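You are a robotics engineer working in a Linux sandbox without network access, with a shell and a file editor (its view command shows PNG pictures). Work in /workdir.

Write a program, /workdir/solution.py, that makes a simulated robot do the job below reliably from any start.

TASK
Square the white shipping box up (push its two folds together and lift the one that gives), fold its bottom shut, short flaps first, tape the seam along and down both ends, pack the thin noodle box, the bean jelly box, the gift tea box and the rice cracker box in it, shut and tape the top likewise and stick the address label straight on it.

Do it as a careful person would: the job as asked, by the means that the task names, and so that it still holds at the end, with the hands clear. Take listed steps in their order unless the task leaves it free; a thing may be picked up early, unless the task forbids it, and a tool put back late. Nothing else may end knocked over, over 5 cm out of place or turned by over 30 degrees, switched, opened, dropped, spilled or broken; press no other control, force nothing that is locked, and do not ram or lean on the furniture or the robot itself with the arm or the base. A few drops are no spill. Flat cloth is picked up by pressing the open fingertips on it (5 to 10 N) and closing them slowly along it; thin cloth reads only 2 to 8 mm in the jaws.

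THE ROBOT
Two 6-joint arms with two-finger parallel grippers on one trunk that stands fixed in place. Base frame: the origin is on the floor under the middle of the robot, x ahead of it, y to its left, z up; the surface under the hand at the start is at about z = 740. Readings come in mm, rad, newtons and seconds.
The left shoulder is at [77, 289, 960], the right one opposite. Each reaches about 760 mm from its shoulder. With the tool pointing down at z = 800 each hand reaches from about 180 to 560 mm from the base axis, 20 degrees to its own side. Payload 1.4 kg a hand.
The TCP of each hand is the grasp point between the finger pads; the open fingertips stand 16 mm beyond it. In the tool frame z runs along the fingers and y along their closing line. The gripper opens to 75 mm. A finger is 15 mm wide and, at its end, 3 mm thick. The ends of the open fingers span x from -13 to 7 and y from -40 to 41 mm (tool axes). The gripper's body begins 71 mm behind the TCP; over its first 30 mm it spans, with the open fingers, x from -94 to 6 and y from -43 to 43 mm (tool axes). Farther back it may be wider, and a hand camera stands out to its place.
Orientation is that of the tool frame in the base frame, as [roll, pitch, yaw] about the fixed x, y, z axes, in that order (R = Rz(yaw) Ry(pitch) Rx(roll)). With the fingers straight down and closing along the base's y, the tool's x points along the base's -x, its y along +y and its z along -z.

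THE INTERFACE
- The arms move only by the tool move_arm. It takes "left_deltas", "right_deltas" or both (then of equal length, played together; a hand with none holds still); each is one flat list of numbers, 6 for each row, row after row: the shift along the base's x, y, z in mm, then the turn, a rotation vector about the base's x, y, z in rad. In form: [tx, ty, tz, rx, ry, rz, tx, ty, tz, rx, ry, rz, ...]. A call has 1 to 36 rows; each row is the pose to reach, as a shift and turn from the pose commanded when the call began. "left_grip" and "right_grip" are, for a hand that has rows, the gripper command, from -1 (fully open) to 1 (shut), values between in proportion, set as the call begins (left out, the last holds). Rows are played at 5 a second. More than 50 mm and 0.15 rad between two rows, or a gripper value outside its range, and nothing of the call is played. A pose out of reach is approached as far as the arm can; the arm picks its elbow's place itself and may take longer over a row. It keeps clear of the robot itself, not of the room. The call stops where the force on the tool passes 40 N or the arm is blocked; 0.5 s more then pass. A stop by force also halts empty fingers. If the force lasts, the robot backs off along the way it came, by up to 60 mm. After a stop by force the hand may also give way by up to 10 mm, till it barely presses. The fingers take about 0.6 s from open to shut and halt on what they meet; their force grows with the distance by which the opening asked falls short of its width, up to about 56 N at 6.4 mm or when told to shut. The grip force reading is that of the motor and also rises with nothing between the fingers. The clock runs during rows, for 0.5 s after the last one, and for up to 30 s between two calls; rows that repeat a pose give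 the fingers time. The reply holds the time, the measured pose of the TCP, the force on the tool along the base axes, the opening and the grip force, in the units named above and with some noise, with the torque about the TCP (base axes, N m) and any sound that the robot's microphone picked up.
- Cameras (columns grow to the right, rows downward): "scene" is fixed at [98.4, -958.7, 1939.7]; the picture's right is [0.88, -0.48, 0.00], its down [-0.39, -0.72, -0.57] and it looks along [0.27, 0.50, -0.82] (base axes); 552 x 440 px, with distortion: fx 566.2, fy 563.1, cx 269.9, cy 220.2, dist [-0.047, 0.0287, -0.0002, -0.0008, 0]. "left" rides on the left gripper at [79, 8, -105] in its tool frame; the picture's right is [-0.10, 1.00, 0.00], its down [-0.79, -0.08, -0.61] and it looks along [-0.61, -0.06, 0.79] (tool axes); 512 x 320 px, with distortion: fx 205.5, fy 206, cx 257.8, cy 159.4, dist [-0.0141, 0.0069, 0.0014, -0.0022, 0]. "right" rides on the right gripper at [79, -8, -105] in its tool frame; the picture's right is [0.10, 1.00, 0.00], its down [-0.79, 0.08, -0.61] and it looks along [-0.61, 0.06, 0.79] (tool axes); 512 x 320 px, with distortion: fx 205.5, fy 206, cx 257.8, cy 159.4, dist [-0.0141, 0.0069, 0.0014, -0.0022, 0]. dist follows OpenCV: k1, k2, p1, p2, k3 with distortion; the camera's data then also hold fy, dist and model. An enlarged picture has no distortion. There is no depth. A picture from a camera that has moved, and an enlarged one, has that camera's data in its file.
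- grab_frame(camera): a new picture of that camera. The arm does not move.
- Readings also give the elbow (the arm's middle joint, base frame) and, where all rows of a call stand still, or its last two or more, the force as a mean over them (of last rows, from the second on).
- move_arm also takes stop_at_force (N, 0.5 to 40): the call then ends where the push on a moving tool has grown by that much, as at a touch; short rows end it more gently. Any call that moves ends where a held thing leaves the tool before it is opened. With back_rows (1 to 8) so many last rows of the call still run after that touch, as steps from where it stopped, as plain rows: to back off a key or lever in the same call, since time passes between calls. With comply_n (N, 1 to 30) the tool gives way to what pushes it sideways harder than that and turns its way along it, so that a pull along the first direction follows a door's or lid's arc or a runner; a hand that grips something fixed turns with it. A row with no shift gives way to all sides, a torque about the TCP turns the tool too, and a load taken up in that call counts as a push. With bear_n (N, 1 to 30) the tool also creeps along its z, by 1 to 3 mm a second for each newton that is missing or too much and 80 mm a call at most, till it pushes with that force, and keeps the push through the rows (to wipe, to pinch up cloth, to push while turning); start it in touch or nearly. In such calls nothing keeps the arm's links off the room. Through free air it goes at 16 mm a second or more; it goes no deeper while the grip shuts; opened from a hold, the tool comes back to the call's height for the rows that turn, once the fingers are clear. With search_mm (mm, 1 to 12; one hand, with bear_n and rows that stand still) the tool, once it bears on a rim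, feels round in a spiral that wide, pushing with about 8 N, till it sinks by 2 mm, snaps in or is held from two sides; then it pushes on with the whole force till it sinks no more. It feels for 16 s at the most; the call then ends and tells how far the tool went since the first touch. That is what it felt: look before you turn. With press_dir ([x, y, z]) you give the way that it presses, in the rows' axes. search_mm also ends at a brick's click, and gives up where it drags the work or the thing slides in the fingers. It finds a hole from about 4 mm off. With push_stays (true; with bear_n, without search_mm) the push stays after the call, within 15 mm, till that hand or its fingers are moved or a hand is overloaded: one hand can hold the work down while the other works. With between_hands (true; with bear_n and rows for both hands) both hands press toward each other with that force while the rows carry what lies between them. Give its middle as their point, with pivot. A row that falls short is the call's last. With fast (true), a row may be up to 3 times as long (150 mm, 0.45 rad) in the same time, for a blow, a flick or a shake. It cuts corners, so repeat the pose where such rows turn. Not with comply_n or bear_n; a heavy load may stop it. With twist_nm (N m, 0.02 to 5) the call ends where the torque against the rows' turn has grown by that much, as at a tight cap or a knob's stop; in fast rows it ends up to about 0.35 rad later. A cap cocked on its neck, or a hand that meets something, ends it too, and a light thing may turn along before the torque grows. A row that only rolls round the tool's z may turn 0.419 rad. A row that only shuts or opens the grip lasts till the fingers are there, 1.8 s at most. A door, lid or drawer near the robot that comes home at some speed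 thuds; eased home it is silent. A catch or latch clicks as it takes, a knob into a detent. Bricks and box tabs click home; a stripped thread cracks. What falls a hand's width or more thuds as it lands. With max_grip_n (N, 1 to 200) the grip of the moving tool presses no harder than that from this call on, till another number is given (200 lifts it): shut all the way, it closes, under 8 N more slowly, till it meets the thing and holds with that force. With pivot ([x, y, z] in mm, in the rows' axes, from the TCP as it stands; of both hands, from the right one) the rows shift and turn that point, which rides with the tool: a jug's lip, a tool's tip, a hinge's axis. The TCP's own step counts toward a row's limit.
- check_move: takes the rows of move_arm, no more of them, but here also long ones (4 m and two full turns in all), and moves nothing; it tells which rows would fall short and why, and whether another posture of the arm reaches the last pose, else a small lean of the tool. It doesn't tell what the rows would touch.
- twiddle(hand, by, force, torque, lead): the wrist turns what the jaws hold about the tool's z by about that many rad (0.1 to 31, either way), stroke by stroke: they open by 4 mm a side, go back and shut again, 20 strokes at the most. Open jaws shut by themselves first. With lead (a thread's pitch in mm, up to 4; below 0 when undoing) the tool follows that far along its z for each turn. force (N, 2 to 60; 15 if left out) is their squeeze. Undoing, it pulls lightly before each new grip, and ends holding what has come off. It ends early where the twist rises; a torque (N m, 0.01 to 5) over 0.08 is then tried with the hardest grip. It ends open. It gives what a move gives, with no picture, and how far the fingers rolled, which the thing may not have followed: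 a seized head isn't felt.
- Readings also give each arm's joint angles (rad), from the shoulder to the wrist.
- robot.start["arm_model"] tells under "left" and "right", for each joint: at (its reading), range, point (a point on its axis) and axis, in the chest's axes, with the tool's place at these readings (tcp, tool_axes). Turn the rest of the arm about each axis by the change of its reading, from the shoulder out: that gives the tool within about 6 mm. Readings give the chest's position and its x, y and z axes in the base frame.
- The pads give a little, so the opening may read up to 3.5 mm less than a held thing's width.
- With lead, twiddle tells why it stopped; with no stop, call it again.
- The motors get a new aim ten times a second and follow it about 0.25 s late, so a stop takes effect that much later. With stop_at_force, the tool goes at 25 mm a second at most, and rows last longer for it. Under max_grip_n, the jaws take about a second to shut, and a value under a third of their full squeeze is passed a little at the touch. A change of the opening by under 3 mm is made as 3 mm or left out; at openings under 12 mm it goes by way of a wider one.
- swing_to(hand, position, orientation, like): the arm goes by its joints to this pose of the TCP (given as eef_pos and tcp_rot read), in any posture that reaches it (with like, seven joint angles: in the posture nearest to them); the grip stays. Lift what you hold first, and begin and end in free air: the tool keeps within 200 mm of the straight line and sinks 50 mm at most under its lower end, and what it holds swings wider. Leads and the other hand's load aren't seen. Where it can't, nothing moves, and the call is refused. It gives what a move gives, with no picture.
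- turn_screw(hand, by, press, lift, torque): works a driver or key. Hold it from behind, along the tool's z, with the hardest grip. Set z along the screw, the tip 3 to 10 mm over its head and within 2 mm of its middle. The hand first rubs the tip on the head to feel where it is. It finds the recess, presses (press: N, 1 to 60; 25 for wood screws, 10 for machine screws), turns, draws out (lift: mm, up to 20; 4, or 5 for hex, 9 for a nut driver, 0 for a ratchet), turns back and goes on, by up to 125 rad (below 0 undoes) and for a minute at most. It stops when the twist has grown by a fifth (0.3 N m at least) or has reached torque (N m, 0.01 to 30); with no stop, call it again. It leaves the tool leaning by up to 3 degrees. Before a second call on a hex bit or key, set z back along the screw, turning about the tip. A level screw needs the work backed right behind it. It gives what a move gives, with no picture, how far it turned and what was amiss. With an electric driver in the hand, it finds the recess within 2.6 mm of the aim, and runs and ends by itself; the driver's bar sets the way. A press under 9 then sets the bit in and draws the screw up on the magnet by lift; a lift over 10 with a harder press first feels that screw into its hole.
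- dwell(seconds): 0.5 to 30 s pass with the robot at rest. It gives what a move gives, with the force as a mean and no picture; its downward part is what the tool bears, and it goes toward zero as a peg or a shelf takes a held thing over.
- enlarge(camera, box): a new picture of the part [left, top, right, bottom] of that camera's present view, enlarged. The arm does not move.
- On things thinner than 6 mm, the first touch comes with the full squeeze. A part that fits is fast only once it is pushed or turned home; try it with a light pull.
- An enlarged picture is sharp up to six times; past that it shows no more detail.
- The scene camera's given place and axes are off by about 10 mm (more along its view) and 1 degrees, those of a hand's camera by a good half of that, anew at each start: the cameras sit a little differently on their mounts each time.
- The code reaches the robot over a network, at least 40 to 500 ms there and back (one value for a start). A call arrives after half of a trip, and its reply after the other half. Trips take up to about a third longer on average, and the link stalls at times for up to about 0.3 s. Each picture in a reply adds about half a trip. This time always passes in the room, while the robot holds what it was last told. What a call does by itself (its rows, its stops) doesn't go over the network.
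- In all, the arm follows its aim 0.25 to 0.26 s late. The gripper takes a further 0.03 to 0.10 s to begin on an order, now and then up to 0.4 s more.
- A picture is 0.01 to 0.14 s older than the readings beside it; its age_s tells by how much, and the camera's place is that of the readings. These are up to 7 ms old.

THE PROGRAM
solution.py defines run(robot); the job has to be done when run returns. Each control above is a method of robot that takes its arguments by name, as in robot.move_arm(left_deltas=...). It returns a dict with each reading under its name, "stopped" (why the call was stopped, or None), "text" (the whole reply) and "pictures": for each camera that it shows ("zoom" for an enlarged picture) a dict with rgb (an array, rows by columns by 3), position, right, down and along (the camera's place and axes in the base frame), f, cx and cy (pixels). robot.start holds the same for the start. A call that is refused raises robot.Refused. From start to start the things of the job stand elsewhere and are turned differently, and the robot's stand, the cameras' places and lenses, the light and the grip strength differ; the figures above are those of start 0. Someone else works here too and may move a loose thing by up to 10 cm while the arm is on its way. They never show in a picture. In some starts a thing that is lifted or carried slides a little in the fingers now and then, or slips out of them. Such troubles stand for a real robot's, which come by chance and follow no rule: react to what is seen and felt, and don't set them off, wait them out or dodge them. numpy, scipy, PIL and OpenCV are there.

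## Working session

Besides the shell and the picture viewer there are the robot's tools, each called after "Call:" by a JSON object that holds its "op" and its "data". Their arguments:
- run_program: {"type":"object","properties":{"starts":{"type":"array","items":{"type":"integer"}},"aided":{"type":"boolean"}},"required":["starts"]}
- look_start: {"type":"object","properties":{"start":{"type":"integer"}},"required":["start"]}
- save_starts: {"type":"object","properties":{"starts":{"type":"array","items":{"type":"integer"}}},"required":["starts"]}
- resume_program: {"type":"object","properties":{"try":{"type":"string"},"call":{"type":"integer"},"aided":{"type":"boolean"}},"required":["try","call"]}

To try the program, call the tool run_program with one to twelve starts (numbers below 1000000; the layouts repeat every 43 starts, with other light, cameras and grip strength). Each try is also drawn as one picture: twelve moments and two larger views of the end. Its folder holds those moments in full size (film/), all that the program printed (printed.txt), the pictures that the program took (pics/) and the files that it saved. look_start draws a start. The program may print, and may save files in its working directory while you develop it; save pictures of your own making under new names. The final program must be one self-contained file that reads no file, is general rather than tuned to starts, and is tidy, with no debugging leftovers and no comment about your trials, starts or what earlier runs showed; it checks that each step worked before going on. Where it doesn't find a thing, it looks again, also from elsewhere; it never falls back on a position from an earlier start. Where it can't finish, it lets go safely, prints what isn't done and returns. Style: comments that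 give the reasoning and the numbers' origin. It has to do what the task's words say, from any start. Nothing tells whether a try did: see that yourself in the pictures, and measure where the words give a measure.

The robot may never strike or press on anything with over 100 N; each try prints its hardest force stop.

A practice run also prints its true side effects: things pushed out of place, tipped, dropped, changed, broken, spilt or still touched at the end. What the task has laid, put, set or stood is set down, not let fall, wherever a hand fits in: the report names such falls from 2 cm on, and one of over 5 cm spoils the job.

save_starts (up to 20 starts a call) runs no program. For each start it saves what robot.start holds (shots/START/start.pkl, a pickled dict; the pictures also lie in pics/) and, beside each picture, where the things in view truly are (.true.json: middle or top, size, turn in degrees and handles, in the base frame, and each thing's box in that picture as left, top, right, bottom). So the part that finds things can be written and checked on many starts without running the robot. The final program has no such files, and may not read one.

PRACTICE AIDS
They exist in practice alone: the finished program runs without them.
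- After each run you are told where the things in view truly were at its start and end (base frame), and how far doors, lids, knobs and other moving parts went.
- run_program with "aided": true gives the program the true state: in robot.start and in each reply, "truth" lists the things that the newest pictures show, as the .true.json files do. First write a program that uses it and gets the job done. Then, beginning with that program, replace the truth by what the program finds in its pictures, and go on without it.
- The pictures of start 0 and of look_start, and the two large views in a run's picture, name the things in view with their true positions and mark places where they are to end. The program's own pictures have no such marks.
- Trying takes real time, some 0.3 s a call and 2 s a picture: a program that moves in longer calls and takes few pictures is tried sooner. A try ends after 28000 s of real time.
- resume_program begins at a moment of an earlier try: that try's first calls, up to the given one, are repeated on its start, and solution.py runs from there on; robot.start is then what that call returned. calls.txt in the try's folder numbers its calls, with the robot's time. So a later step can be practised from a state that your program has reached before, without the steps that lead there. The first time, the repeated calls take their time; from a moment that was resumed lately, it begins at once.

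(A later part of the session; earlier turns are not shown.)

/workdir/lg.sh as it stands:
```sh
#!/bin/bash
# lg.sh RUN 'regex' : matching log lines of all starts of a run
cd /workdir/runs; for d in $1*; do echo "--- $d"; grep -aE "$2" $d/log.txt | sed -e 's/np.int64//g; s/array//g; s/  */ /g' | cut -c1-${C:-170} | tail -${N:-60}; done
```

Call:
{"op": "run_program", "data": {"starts": [23,26,66,69,22,24], "aided": true}}

```text
start 23: the program ran to its end; ended at 226 s after 102 calls; force stops 0; side effects: none; picture: runs/088_start23/film.png
truly, at the start (base frame, mm): white shipping box middle [390.0, -215.0, 742.0], turned -90.0 degrees; thin noodle box middle [496.0, 188.0, 754.0], turned 54.0 degrees; white shipping box inside top [345.0, -215.0, 828.0], turned -90.0 degrees; bean jelly box middle [314.0, 222.0, 755.0], turned -149.0 degrees; gift tea box middle [320.0, 48.0, 760.0], turned -2.0 degrees; rice cracker box middle [315.0, 130.0, 760.0], turned 1.0 degrees; address label middle [525.0, 0.0, 815.0], turned -90.0 degrees; white shipping box left bottom flap middle [300.0, -180.0, 749.0], turned to 0.0 degrees (shut 90.0, open 0.0); white shipping box left wall middle [390.0, -180.0, 749.0], turned to 2.0 degrees (shut 90.0, open 0.0); white shipping box front bottom flap middle [296.0, -215.0, 742.0], turned to 0.0 degrees (shut 90.0, open 0.0); white shipping box left top flap middle [480.0, -180.0, 749.0], turned to 0.0 degrees (shut 90.0, open 0.0); white shipping box front top flap middle [484.0, -215.0, 742.0], turned to 0.0 degrees (shut 90.0, open 0.0); white shipping box back bottom flap middle [296.0, -385.0, 752.0], turned to 0.0 degrees (shut 90.0, open 0.0); white shipping box back wall middle [390.0, -385.0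, 752.0], turned to 178.0 degrees (shut 90.0, open 0.0); white shipping box right bottom flap middle [300.0, -420.0, 745.0], turned to -0.0 degrees (shut 90.0, open 0.0); white shipping box right wall middle [390.0, -420.0, 745.0], turned to 2.0 degrees (shut 90.0, open 0.0)
truly, at the end (base frame, mm): white shipping box middle [389.0, -250.0, 742.0], turned -91.0 degrees; thin noodle box middle [496.0, 188.0, 754.0], turned 54.0 degrees; white shipping box inside top [345.0, -249.0, 828.0], turned -91.0 degrees; bean jelly box middle [314.0, 222.0, 755.0], turned -149.0 degrees; gift tea box middle [320.0, 48.0, 760.0], turned -2.0 degrees; rice cracker box middle [315.0, 130.0, 760.0], turned 1.0 degrees; address label middle [525.0, 0.0, 815.0], turned -90.0 degrees; white shipping box right wall middle [386.0, -368.0, 829.0], turned to 92.6 degrees (shut 90.0, open 0.0); white shipping box right bottom flap middle [296.0, -366.0, 828.0], turned to -0.0 degrees (shut 90.0, open 0.0); blue tape gun middle [279.0, -698.0, 769.0], turned 4.0 degrees; white shipping box right top flap middle [476.0, -370.0, 828.0], turned to -0.0 degrees (shut 90.0, open 0.0); white shipping box back wall middle [389.0, -242.0, 915.0], turned to 87.4 degrees (shut 90.0, open 0.0); white shipping box back bottom flap middle [295.0, -240.0, 916.0], turned to -0.5 degrees (shut 90.0, open 0.0); white shipping box back top flap middle [483.0, -245.0, 916.0], turned to -1.2 degrees (shut 90.0, open 0.0)
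truly, parts that move: white shipping box left bottom flap turns from 90 (shut) to 0 (open) degrees: 0 at the start, 0 to 16.8 on the way, 2.7 at the end; white shipping box left wall turns from 90 (shut) to 0 (open) degrees: 2 at the start, 2 to 135 on the way, 92.6 at the end; white shipping box front bottom flap turns from 90 (shut) to 0 (open) degrees: 0 at the start, 0 to 0.7 on the way, 0.7 at the end; white shipping box left top flap turns from 90 (shut) to 0 (open) degrees: 0 at the start, 0 to 1.3 on the way, 1.3 at the end; white shipping box front top flap turns from 90 (shut) to 0 (open) degrees: 0 at the start, 0 to 0 on the way, 0 at the end; white shipping box back bottom flap turns from 90 (shut) to 0 (open) degrees: 0 at the start, -0.5 to 0 on the way, -0.5 at the end; white shipping box back wall turns from 90 (shut) to 0 (open) degrees: 178 at the start, 45 to 178 on the way, 87.4 at the end; white shipping box right bottom flap turns from 90 (shut) to 0 (open) degrees: -0 at the start, -0 to -0 on the way, -0 at the end

start 26: the program ran to its end; ended at 380 s after 174 calls; force stops 0; side effects: none; picture: runs/088_start26/film.png
truly, at the start (base frame, mm): white shipping box middle [349.0, -147.0, 742.0], turned -3.0 degrees; thin noodle box middle [465.0, 255.0, 754.0], turned 27.0 degrees; white shipping box inside top [347.0, -192.0, 828.0], turned -3.0 degrees; bean jelly box middle [357.0, 22.0, 755.0], turned -2.0 degrees; gift tea box middle [393.0, 117.0, 760.0], turned -81.0 degrees; rice cracker box middle [284.0, 122.0, 760.0], turned -1.0 degrees; address label middle [506.0, 58.0, 815.0], turned -87.0 degrees; white shipping box left wall middle [314.0, -145.0, 749.0], turned to 2.0 degrees (shut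 90.0, open 0.0); white shipping box left bottom flap middle [310.0, -235.0, 749.0], turned to 0.0 degrees (shut 90.0, open 0.0); white shipping box front bottom flap middle [345.0, -241.0, 742.0], turned to 0.0 degrees (shut 90.0, open 0.0); white shipping box left top flap middle [319.0, -56.0, 749.0], turned to 0.0 degrees (shut 90.0, open 0.0); white shipping box front top flap middle [354.0, -53.0, 742.0], turned to 0.0 degrees (shut 90.0, open 0.0); white shipping box back wall middle [519.0, -155.0, 752.0], turned to 178.0 degrees (shut 90.0, open 0.0); white shipping box back bottom flap middle [515.0, -249.0, 752.0], turned to 0.0 degrees (shut 90.0, open 0.0); white shipping box back top flap middle [524.0, -61.0, 752.0], turned to 0.0 degrees (shut 90.0, open 0.0); label feeder middle [532.0, 59.0, 777.0], turned -87.0 degrees
truly, at the end (base frame, mm): white shipping box middle [419.0, -245.0, 742.0], turned -89.0 degrees; thin noodle box middle [465.0, 255.0, 754.0], turned 27.0 degrees; white shipping box inside top [374.0, -246.0, 828.0], turned -89.0 degrees; bean jelly box middle [357.0, 22.0, 755.0], turned -2.0 degrees; gift tea box middle [393.0, 117.0, 760.0], turned -81.0 degrees; rice cracker box middle [284.0, 122.0, 760.0], turned -1.0 degrees; address label middle [506.0, 58.0, 815.0], turned -87.0 degrees; white shipping box right bottom flap middle [331.0, -364.0, 828.0], turned to -0.1 degrees (shut 90.0, open 0.0); white shipping box right wall middle [421.0, -363.0, 829.0], turned to 92.5 degrees (shut 90.0, open 0.0); blue tape gun middle [285.0, -714.0, 769.0], turned 1.0 degrees; white shipping box right top flap middle [511.0, -362.0, 828.0], turned to -0.1 degrees (shut 90.0, open 0.0); white shipping box back bottom flap middle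 [325.0, -239.0, 915.0], turned to 0.4 degrees (shut 90.0, open 0.0); white shipping box back wall middle [419.0, -238.0, 915.0], turned to 87.5 degrees (shut 90.0, open 0.0); white shipping box back top flap middle [513.0, -236.0, 915.0], turned to 0.4 degrees (shut 90.0, open 0.0); white shipping box front bottom flap middle [325.0, -246.0, 742.0], turned to 0.0 degrees (shut 90.0, open 0.0); white shipping box front top flap middle [513.0, -244.0, 742.0], turned to 0.0 degrees (shut 90.0, open 0.0)
truly, parts that move: white shipping box left wall turns from 90 (shut) to 0 (open) degrees: 2 at the start, 2 to 135 on the way, 92.5 at the end; white shipping box left bottom flap turns from 90 (shut) to 0 (open) degrees: 0 at the start, 0 to 0 on the way, 0 at the end; white shipping box front bottom flap turns from 90 (shut) to 0 (open) degrees: 0 at the start, 0 to 0 on the way, 0 at the end; white shipping box left top flap turns from 90 (shut) to 0 (open) degrees: 0 at the start, 0 to 2.1 on the way, 1.4 at the end; white shipping box front top flap turns from 90 (shut) to 0 (open) degrees: 0 at the start, 0 to 0 on the way, 0 at the end; white shipping box back wall turns from 90 (shut) to 0 (open) degrees: 178 at the start, 45 to 178 on the way, 87.5 at the end; white shipping box back bottom flap turns from 90 (shut) to 0 (open) degrees: 0 at the start, 0 to 0.4 on the way, 0.4 at the end; white shipping box back top flap turns from 90 (shut) to 0 (open) degrees: 0 at the start, 0 to 0.4 on the way, 0.4 at the end

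start 66: the program ran to its end; ended at 235 s after 107 calls; force stops 0; side effects: none; picture: runs/088_start66/film.png
truly, at the start (base frame, mm): white shipping box middle [390.0, -215.0, 742.0], turned -90.0 degrees; thin noodle box middle [496.0, 188.0, 754.0], turned 54.0 degrees; white shipping box inside top [345.0, -215.0, 828.0], turned -90.0 degrees; bean jelly box middle [314.0, 222.0, 755.0], turned -149.0 degrees; gift tea box middle [320.0, 48.0, 760.0], turned -2.0 degrees; rice cracker box middle [315.0, 130.0, 760.0], turned 1.0 degrees; address label middle [525.0, 0.0, 815.0], turned -90.0 degrees; white shipping box left bottom flap middle [300.0, -180.0, 749.0], turned to 0.0 degrees (shut 90.0, open 0.0); white shipping box front bottom flap middle [296.0, -215.0, 742.0], turned to 0.0 degrees (shut 90.0, open 0.0); white shipping box left wall middle [390.0, -180.0, 749.0], turned to 2.0 degrees (shut 90.0, open 0.0); white shipping box left top flap middle [480.0, -180.0, 749.0], turned to 0.0 degrees (shut 90.0, open 0.0); white shipping box back bottom flap middle [296.0, -385.0, 752.0], turned to 0.0 degrees (shut 90.0, open 0.0); white shipping box front top flap middle [484.0, -215.0, 742.0], turned to 0.0 degrees (shut 90.0, open 0.0); white shipping box back wall middle [390.0, -385.0, 752.0], turned to 178.0 degrees (shut 90.0, open 0.0); white shipping box right bottom flap middle [300.0, -420.0, 745.0], turned to -0.0 degrees (shut 90.0, open 0.0); white shipping box right wall middle [390.0, -420.0, 745.0], turned to 2.0 degrees (shut 90.0, open 0.0)
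truly, at the end (base frame, mm): white shipping box middle [389.0, -246.0, 742.0], turned -90.0 degrees; thin noodle box middle [496.0, 188.0, 754.0], turned 54.0 degrees; white shipping box inside top [344.0, -246.0, 828.0], turned -90.0 degrees; bean jelly box middle [314.0, 222.0, 755.0], turned -149.0 degrees; gift tea box middle [320.0, 48.0, 760.0], turned -2.0 degrees; rice cracker box middle [315.0, 130.0, 760.0], turned 1.0 degrees; address label middle [525.0, 0.0, 815.0], turned -90.0 degrees; white shipping box right bottom flap middle [298.0, -363.0, 828.0], turned to -0.0 degrees (shut 90.0, open 0.0); blue tape gun middle [278.0, -700.0, 769.0], turned 4.0 degrees; white shipping box right wall middle [388.0, -364.0, 829.0], turned to 92.6 degrees (shut 90.0, open 0.0); white shipping box right top flap middle [478.0, -365.0, 828.0], turned to -0.0 degrees (shut 90.0, open 0.0); white shipping box back bottom flap middle [295.0, -237.0, 915.0], turned to 0.0 degrees (shut 90.0, open 0.0); white shipping box back wall middle [389.0, -238.0, 915.0], turned to 87.4 degrees (shut 90.0, open 0.0); white shipping box back top flap middle [483.0, -239.0, 916.0], turned to -1.3 degrees (shut 90.0, open 0.0)
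truly, parts that move: white shipping box left bottom flap turns from 90 (shut) to 0 (open) degrees: 0 at the start, 0 to 15.2 on the way, 2.1 at the end; white shipping box front bottom flap turns from 90 (shut) to 0 (open) degrees: 0 at the start, 0 to 1.2 on the way, 1.2 at the end; white shipping box left wall turns from 90 (shut) to 0 (open) degrees: 2 at the start, 2 to 135 on the way, 92.6 at the end; white shipping box left top flap turns from 90 (shut) to 0 (open) degrees: 0 at the start, 0 to 1.3 on the way, 1.3 at the end; white shipping box back bottom flap turns from 90 (shut) to 0 (open) degrees: 0 at the start, 0 to 0 on the way, 0 at the end; white shipping box front top flap turns from 90 (shut) to 0 (open) degrees: 0 at the start, 0 to 0 on the way, 0 at the end; white shipping box back wall turns from 90 (shut) to 0 (open) degrees: 178 at the start, 45 to 178 on the way, 87.4 at the end; white shipping box right bottom flap turns from 90 (shut) to 0 (open) degrees: -0 at the start, -0 to -0 on the way, -0 at the end

start 69: the program ran to its end; ended at 292 s after 126 calls; force stops 0; side effects: none; picture: runs/088_start69/film.png
truly, at the start (base frame, mm): thin noodle box middle [465.0, 255.0, 754.0], turned 27.0 degrees; white shipping box inside top [347.0, -192.0, 828.0], turned -3.0 degrees; bean jelly box middle [357.0, 22.0, 755.0], turned -2.0 degrees; gift tea box middle [393.0, 117.0, 760.0], turned -81.0 degrees; rice cracker box middle [284.0, 122.0, 760.0], turned -1.0 degrees; address label middle [506.0, 58.0, 815.0], turned -87.0 degrees; white shipping box left bottom flap middle [310.0, -235.0, 749.0], turned to 0.0 degrees (shut 90.0, open 0.0); white shipping box front bottom flap middle [345.0, -241.0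, 742.0], turned to 0.0 degrees (shut 90.0, open 0.0); white shipping box left wall middle [314.0, -145.0, 749.0], turned to 2.0 degrees (shut 90.0, open 0.0); white shipping box left top flap middle [319.0, -56.0, 749.0], turned to 0.0 degrees (shut 90.0, open 0.0); white shipping box front top flap middle [354.0, -53.0, 742.0], turned to 0.0 degrees (shut 90.0, open 0.0); white shipping box back bottom flap middle [515.0, -249.0, 752.0], turned to 0.0 degrees (shut 90.0, open 0.0); white shipping box back wall middle [519.0, -155.0, 752.0], turned to 178.0 degrees (shut 90.0, open 0.0); white shipping box back top flap middle [524.0, -61.0, 752.0], turned to 0.0 degrees (shut 90.0, open 0.0); white shipping box right top flap middle [558.0, -67.0, 745.0], turned to -0.0 degrees (shut 90.0, open 0.0); label feeder middle [532.0, 59.0, 777.0], turned -87.0 degrees
truly, at the end (base frame, mm): white shipping box middle [413.0, -249.0, 742.0], turned -87.0 degrees; thin noodle box middle [465.0, 255.0, 754.0], turned 27.0 degrees; white shipping box inside top [369.0, -251.0, 828.0], turned -87.0 degrees; bean jelly box middle [357.0, 22.0, 755.0], turned -2.0 degrees; gift tea box middle [393.0, 117.0, 760.0], turned -81.0 degrees; rice cracker box middle [284.0, 122.0, 760.0], turned -1.0 degrees; address label middle [506.0, 58.0, 815.0], turned -87.0 degrees; white shipping box right bottom flap middle [328.0, -370.0, 828.0], turned to -0.0 degrees (shut 90.0, open 0.0); white shipping box right wall middle [418.0, -366.0, 829.0], turned to 92.7 degrees (shut 90.0, open 0.0); blue tape gun middle [288.0, -714.0, 769.0], turned 1.0 degrees; white shipping box right top flap middle [508.0, -362.0, 828.0], turned to -0.1 degrees (shut 90.0, open 0.0); white shipping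 box back bottom flap middle [319.0, -245.0, 915.0], turned to 0.4 degrees (shut 90.0, open 0.0); white shipping box back wall middle [413.0, -240.0, 915.0], turned to 87.4 degrees (shut 90.0, open 0.0); white shipping box back top flap middle [506.0, -236.0, 915.0], turned to 0.4 degrees (shut 90.0, open 0.0); white shipping box front bottom flap middle [319.0, -253.0, 742.0], turned to 0.2 degrees (shut 90.0, open 0.0); white shipping box front top flap middle [507.0, -244.0, 742.0], turned to 0.0 degrees (shut 90.0, open 0.0)
truly, parts that move: white shipping box left bottom flap turns from 90 (shut) to 0 (open) degrees: 0 at the start, 0 to 0 on the way, 0 at the end; white shipping box front bottom flap turns from 90 (shut) to 0 (open) degrees: 0 at the start, 0 to 0.2 on the way, 0.2 at the end; white shipping box left wall turns from 90 (shut) to 0 (open) degrees: 2 at the start, 2 to 135 on the way, 92.7 at the end; white shipping box left top flap turns from 90 (shut) to 0 (open) degrees: 0 at the start, 0 to 3 on the way, 1.3 at the end; white shipping box front top flap turns from 90 (shut) to 0 (open) degrees: 0 at the start, 0 to 0 on the way, 0 at the end; white shipping box back bottom flap turns from 90 (shut) to 0 (open) degrees: 0 at the start, 0 to 0.4 on the way, 0.4 at the end; white shipping box back wall turns from 90 (shut) to 0 (open) degrees: 178 at the start, 45 to 178 on the way, 87.4 at the end; white shipping box back top flap turns from 90 (shut) to 0 (open) degrees: 0 at the start, 0 to 0.4 on the way, 0.4 at the end

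start 22: the program ran to its end; ended at 239 s after 111 calls; force stops 0; side effects: none; picture: runs/088_start22/film.png
truly, at the start (base frame, mm): white shipping box middle [455.0, -108.0, 742.0], turned -108.0 degrees; thin noodle box middle [574.0, 308.0, 754.0], turned 16.0 degrees; white shipping box inside top [413.0, -94.0, 828.0], turned -108.0 degrees; bean jelly box middle [437.0, 125.0, 755.0], turned 88.0 degrees; gift tea box middle [327.0, 128.0, 760.0], turned 124.0 degrees; rice cracker box middle [332.0, 266.0, 760.0], turned -62.0 degrees; address label middle [585.0, 133.0, 815.0], turned -81.0 degrees; white shipping box left bottom flap middle [381.0, -47.0, 749.0], turned to 0.0 degrees (shut 90.0, open 0.0); white shipping box front bottom flap middle [366.0, -79.0, 742.0], turned to 0.0 degrees (shut 90.0, open 0.0); white shipping box back bottom flap middle [313.0, -241.0, 752.0], turned to 0.0 degrees (shut 90.0, open 0.0); white shipping box left wall middle [466.0, -75.0, 749.0], turned to 2.0 degrees (shut 90.0, open 0.0); white shipping box right bottom flap middle [306.0, -275.0, 745.0], turned to -0.0 degrees (shut 90.0, open 0.0); white shipping box back wall middle [403.0, -270.0, 752.0], turned to 178.0 degrees (shut 90.0, open 0.0); label feeder middle [611.0, 137.0, 777.0], turned -81.0 degrees; white shipping box right wall middle [392.0, -303.0, 745.0], turned to 2.0 degrees (shut 90.0, open 0.0); white shipping box left top flap middle [552.0, -103.0, 749.0], turned to 0.0 degrees (shut 90.0, open 0.0)
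truly, at the end (base frame, mm): white shipping box middle [396.0, -233.0, 742.0], turned -91.0 degrees; thin noodle box middle [574.0, 308.0, 754.0], turned 16.0 degrees; white shipping box inside top [352.0, -232.0, 828.0], turned -91.0 degrees; bean jelly box middle [437.0, 125.0, 755.0], turned 88.0 degrees; gift tea box middle [327.0, 128.0, 760.0], turned 124.0 degrees; rice cracker box middle [332.0, 266.0, 760.0], turned -62.0 degrees; address label middle [585.0, 133.0, 815.0], turned -81.0 degrees; blue tape gun middle [296.0, -693.0, 769.0], turned 6.0 degrees; white shipping box right bottom flap middle [305.0, -350.0, 828.0], turned to -0.0 degrees (shut 90.0, open 0.0); white shipping box right wall middle [395.0, -351.0, 829.0], turned to 92.5 degrees (shut 90.0, open 0.0); white shipping box right top flap middle [485.0, -352.0, 828.0], turned to -0.0 degrees (shut 90.0, open 0.0); white shipping box back bottom flap middle [303.0, -224.0, 915.0], turned to 0.0 degrees (shut 90.0, open 0.0); white shipping box back wall middle [396.0, -225.0, 915.0], turned to 87.5 degrees (shut 90.0, open 0.0); white shipping box back top flap middle [490.0, -227.0, 915.0], turned to 0.0 degrees (shut 90.0, open 0.0)
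truly, parts that move: white shipping box left bottom flap turns from 90 (shut) to 0 (open) degrees: 0 at the start, 0 to 0 on the way, 0 at the end; white shipping box front bottom flap turns from 90 (shut) to 0 (open) degrees: 0 at the start, 0 to 0 on the way, 0 at the end; white shipping box back bottom flap turns from 90 (shut) to 0 (open) degrees: 0 at the start, 0 to 0 on the way, 0 at the end; white shipping box left wall turns from 90 (shut) to 0 (open) degrees: 2 at the start, 2 to 135 on the way, 92.5 at the end; white shipping box right bottom flap turns from 90 (shut) to 0 (open) degrees: -0 at the start, -0 to -0 on the way, -0 at the end; white shipping box back wall turns from 90 (shut) to 0 (open) degrees: 178 at the start, 45 to 178 on the way, 87.5 at the end; white shipping box right wall turns from 90 (shut) to 0 (open) degrees: 2 at the start, 2 to 135 on the way, 92.5 at the end; white shipping box left top flap turns from 90 (shut) to 0 (open) degrees: 0 at the start, 0 to 2.3 on the way, 1.3 at the end

start 24: the program ran to its end; ended at 238 s after 100 calls; force stops 0; side effects: none; picture: runs/088_start24/film.png
truly, at the start (base frame, mm): white shipping box middle [407.0, -221.0, 742.0], turned -83.0 degrees; thin noodle box middle [564.0, 145.0, 754.0], turned -97.0 degrees; white shipping box inside top [362.0, -227.0, 828.0], turned -83.0 degrees; bean jelly box middle [335.0, -33.0, 755.0], turned -3.0 degrees; gift tea box middle [302.0, 74.0, 760.0], turned 16.0 degrees; rice cracker box middle [421.0, 221.0, 760.0], turned -29.0 degrees; address label middle [564.0, -46.0, 815.0], turned -72.0 degrees; white shipping box left bottom flap middle [313.0, -198.0, 749.0], turned to 0.0 degrees (shut 90.0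, open 0.0); white shipping box front bottom flap middle [313.0, -233.0, 742.0], turned to 0.0 degrees (shut 90.0, open 0.0); white shipping box left wall middle [402.0, -186.0, 749.0], turned to 2.0 degrees (shut 90.0, open 0.0); white shipping box back bottom flap middle [335.0, -402.0, 752.0], turned to 0.0 degrees (shut 90.0, open 0.0); white shipping box back wall middle [428.0, -390.0, 752.0], turned to 178.0 degrees (shut 90.0, open 0.0); white shipping box left top flap middle [491.0, -175.0, 749.0], turned to 0.0 degrees (shut 90.0, open 0.0); white shipping box front top flap middle [500.0, -209.0, 742.0], turned to 0.0 degrees (shut 90.0, open 0.0); white shipping box right bottom flap middle [343.0, -436.0, 745.0], turned to -0.0 degrees (shut 90.0, open 0.0); white shipping box back top flap middle [521.0, -378.0, 752.0], turned to 0.0 degrees (shut 90.0, open 0.0)
truly, at the end (base frame, mm): white shipping box middle [418.0, -287.0, 742.0], turned -90.0 degrees; thin noodle box middle [564.0, 145.0, 754.0], turned -97.0 degrees; white shipping box inside top [374.0, -287.0, 828.0], turned -90.0 degrees; bean jelly box middle [335.0, -33.0, 755.0], turned -3.0 degrees; gift tea box middle [302.0, 74.0, 760.0], turned 16.0 degrees; rice cracker box middle [421.0, 221.0, 760.0], turned -29.0 degrees; address label middle [564.0, -46.0, 815.0], turned -72.0 degrees; white shipping box right bottom flap middle [328.0, -404.0, 828.0], turned to -0.0 degrees (shut 90.0, open 0.0); white shipping box right wall middle [418.0, -405.0, 829.0], turned to 92.8 degrees (shut 90.0, open 0.0); white shipping box right top flap middle [508.0, -405.0, 828.0], turned to -0.0 degrees (shut 90.0, open 0.0); white shipping box back bottom flap middle [325.0, -278.0, 915.0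], turned to 0.0 degrees (shut 90.0, open 0.0); white shipping box back wall middle [419.0, -279.0, 915.0], turned to 87.2 degrees (shut 90.0, open 0.0); blue tape gun middle [240.0, -725.0, 769.0], turned -3.0 degrees; white shipping box back top flap middle [512.0, -279.0, 916.0], turned to -1.3 degrees (shut 90.0, open 0.0); white shipping box front bottom flap middle [325.0, -287.0, 743.0], turned to 1.3 degrees (shut 90.0, open 0.0); white shipping box front top flap middle [512.0, -287.0, 742.0], turned to 0.0 degrees (shut 90.0, open 0.0)
truly, parts that move: white shipping box left bottom flap turns from 90 (shut) to 0 (open) degrees: 0 at the start, 0 to 14.6 on the way, 1.3 at the end; white shipping box front bottom flap turns from 90 (shut) to 0 (open) degrees: 0 at the start, 0 to 1.3 on the way, 1.3 at the end; white shipping box left wall turns from 90 (shut) to 0 (open) degrees: 2 at the start, 2 to 135 on the way, 92.8 at the end; white shipping box back bottom flap turns from 90 (shut) to 0 (open) degrees: 0 at the start, 0 to 0 on the way, 0 at the end; white shipping box back wall turns from 90 (shut) to 0 (open) degrees: 178 at the start, 45 to 178 on the way, 87.2 at the end; white shipping box left top flap turns from 90 (shut) to 0 (open) degrees: 0 at the start, 0 to 1.3 on the way, 1.3 at the end; white shipping box front top flap turns from 90 (shut) to 0 (open) degrees: 0 at the start, 0 to 0 on the way, 0 at the end; white shipping box right bottom flap turns from 90 (shut) to 0 (open) degrees: -0 at the start, -0 to -0 on the way, -0 at the end
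```

```bash
cd /workdir && ls && cp -r src src_088 && ./lg.sh 088 'flat|two|span|FAILED' | head -80
```

```text
__pycache__
arms.py
build.py
cal0.pkl
cal1.pkl
cal7.pkl
calib.py
calib2.py
calib3.py
col.py
core_old.py
core_v1.py
d.sh
design.py
design2.py
dev.py
dev2.py
dry.py
dry2.py
dv.py
ed.py
edge.py
gr2.py
gun.py
gunreach.py
job.py
job2.py
kin.py
label_try.py
layouts.py
lg.sh
mkcal.py
mont.py
off.py
ofl.py
pack.py
pick.py
pics
r.sh
reach.py
rect.py
runs
shots
shut.py
solution.py
src
src_072
src_073
src_080
src_081
st.py
start0
surv.py
t1.py
t2.py
t3.py
t30.py
t31.py
t32.py
t33.py
t34.py
t4.py
t5.py
t6.py
t7.py
t8.py
top.py
tum.py
v
wrap.py
--- 088_start22
[75 151s] find the flat carton (([ 464.3, -107.7, -107.7, 0. ]), 229, 230, 160)
[75 151s] flat [ 464.3 -107.7 -107.7] [ 400. -235. -90.]
[76 151s] two 1 175 [ 400. -320. -90.]
[82 169s] find the flat carton (([ 405.4, -208.5, -88.4, 0. ]), 192, 211, 129)
[82 169s] flat [ 405.4 -208.5 -88.4] [ 400. -235. -90.]
[83 169s] two 1 175 [ 400. -320. -90.]
[89 186s] find the flat carton (([ 404.1, -227.6, -90. , 0. ]), 191, 197, 131)
[89 186s] flat [ 404.1 -227.6 -90. ] [ 400. -235. -90.]
[101 210s] span 403.45 14.29
--- 088_start23
[74 155s] find the flat carton (([ 402.2, -201.7, -88.4, 0. ]), 195, 200, 135)
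[74 155s] flat [ 402.2 -201.7 -88.4] [ 400. -235. -90.]
[75 155s] two 1 175 [ 400. -320. -90.]
[81 172s] find the flat carton (([ 405.4, -225.5, -90.3, 0. ]), 181, 184, 126)
[81 172s] flat [ 405.4 -225.5 -90.3] [ 400. -235. -90.]
[92 196s] span 410.64 14.47
--- 088_start24
[73 164s] find the flat carton (([ 409.9, -221.2, -82.4, 0. ]), 209, 226, 136)
[73 164s] flat [ 409.9 -221.2 -82.4] [ 420. -275. -90.]
[74 164s] two 1 175 [ 420. -360. -90.]
[80 182s] find the flat carton (([ 425. , -265.4, -90.2, 0. ]), 205, 214, 132)
[80 182s] flat [ 425. -265.4 -90.2] [ 420. -275. -90.]
[90 206s] span 407.77 15.51
--- 088_start26
[74 149s] find the flat carton (([ 334.9, -153.7, -3.7, 0. ]), 191, 213, 126)
[74 149s] flat [ 334.9 -153.7 -3.7] [ 400. -255. -90.]
[75 149s] two 1 70 [ 377. -280. -3.7]
[81 168s] find the flat carton (([ 303.7, -264.9, -7.5, 0. ]), 183, 188, 126)
[81 168s] flat [ 303.7 -264.9 -7.5] [ 400. -255. -90.]
[82 168s] two 1 175 [ 377. -280. -7.5]
[88 186s] find the flat carton (([ 303.8, -265.6, -7.5, 0. ]), 182, 188, 125)
[88 186s] flat [ 303.8 -265.6 -7.5] [ 400. -255. -90.]
[89 186s] two 1 175 [ 377. -280. -7.5]
[95 203s] find the flat carton (([ 303.2, -265.7, -7.6, 0. ]), 183, 189, 126)
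[95 203s] flat [ 303.2 -265.7 -7.6] [ 400. -255. -90.]
[96 203s] two 1 175 [ 377. -280. -7.6]
[102 219s] find the flat carton (([ 302.5, -266.2, -7.5, 0. ]), 183, 189, 126)
[102 219s] flat [ 302.5 -266.2 -7.5] [ 400. -255. -90.]
[103 219s] two 1 175 [ 377. -280. -37.5]
[109 237s] find the flat carton (([ 303.4, -238. , -34.4, 0. ]), 171, 174, 119)
[109 237s] flat [ 303.4 -238. -34.4] [ 400. -255. -90.]
[110 237s] two 1 175 [ 377. -280. -64.4]
[116 254s] find the flat carton (([ 337.8, -210.3, -65. , 0. ]), 160, 163, 111)
[116 254s] flat [ 337.8 -210.3 -65. ] [ 400. -255. -90.]
[117 254s] two 1 175 [ 400. -340. -90.]
[123 273s] find the flat carton (([ 396.4, -255.1, -88.2, 0. ]), 179, 181, 122)
[123 273s] flat [ 396.4 -255.1 -88.2] [ 400. -255. -90.]
[139 300s] span 403.56 104.24
[146 312s] find the flat carton (([ 398.1, -176.3, -92. , 0. ]), 192, 202, 130)
[146 312s] flat [ 398.1 -176.3 -92. ] [ 400. -255. -90.]
[147 312s] two 1 175 [ 400. -340. -90.]
[153 329s] find the flat carton (([ 404.3, -250.8, -89.9, 0. ]), 185, 187, 125)
[153 329s] flat [ 404.3 -250.8 -89.9] [ 400. -255. -90.]
[164 352s] span 404.8 14.8
--- 088_start66
[77 160s] find the flat carton (([ 401.9, -200.7, -88. , 0. ]), 195, 205, 133)
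[77 160s] flat [ 401.9 -200.7 -88. ] [ 400. -235. -90.]
[78 160s] two 1 175 [ 400. -320. -90.]
[84 178s] find the flat carton (([ 404.1, -222. , -90.2, 0. ]), 178, 186, 122)
[84 178s] flat [ 404.1 -222. -90.2] [ 400. -235. -90.]
[97 204s] span 409.25 15.33
--- 088_start69
[74 158s] find the flat carton (([ 335.2, -153.6, -3.7, 0. ]), 196, 215, 131)
[74 158s] flat [ 335.2 -153.6 -3.7] [ 400. -255. -90.]
[75 158s] two 1 70 [ 376.9 -280. -3.7]
[81 177s] find the flat carton (([ 299.3, -271.7, -4.8, 0. ]), 186, 186, 130)
[81 177s] flat [ 299.3 -271.7 -4.8] [ 400. -255. -90.]
[82 177s] two 1 175 [ 376.9 -280. -34.8]
[88 197s] find the flat carton (([ 298.6, -235.2, -30.4, 0. ]), 178, 178, 125)
[88 197s] flat [ 298.6 -235.2 -30.4] [ 400. -255. -90.]
[89 197s] two 1 175 [ 376.9 -280. -60.4]
[95 214s] find the flat carton (([ 331.8, -215.2, -59.1, 0. ]), 168, 168, 118)
[95 214s] flat [ 331.8 -215.2 -59.1] [ 400. -255. -90.]
[96 214s] two 1 175 [ 400. -340. -90.]
[102 234s] find the flat carton (([ 398. , -254.5, -88.3, 0. ]), 181, 184, 126)
[102 234s] flat [ 398. -254.5 -88.3] [ 400. -255. -90.]
[116 263s] span 405.43 16.11
```

```bash
cd /workdir && wc -l src/*.py && cat wrap.py
```

```text
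   393 src/core.py
   436 src/steps1.py
   332 src/steps2.py
   418 src/steps3.py
   171 src/survey.py
   363 src/vision.py
  2113 total
import sys; sys.path.insert(0,'/workdir')
from dev2 import *
def run(robot): auto(robot)
```

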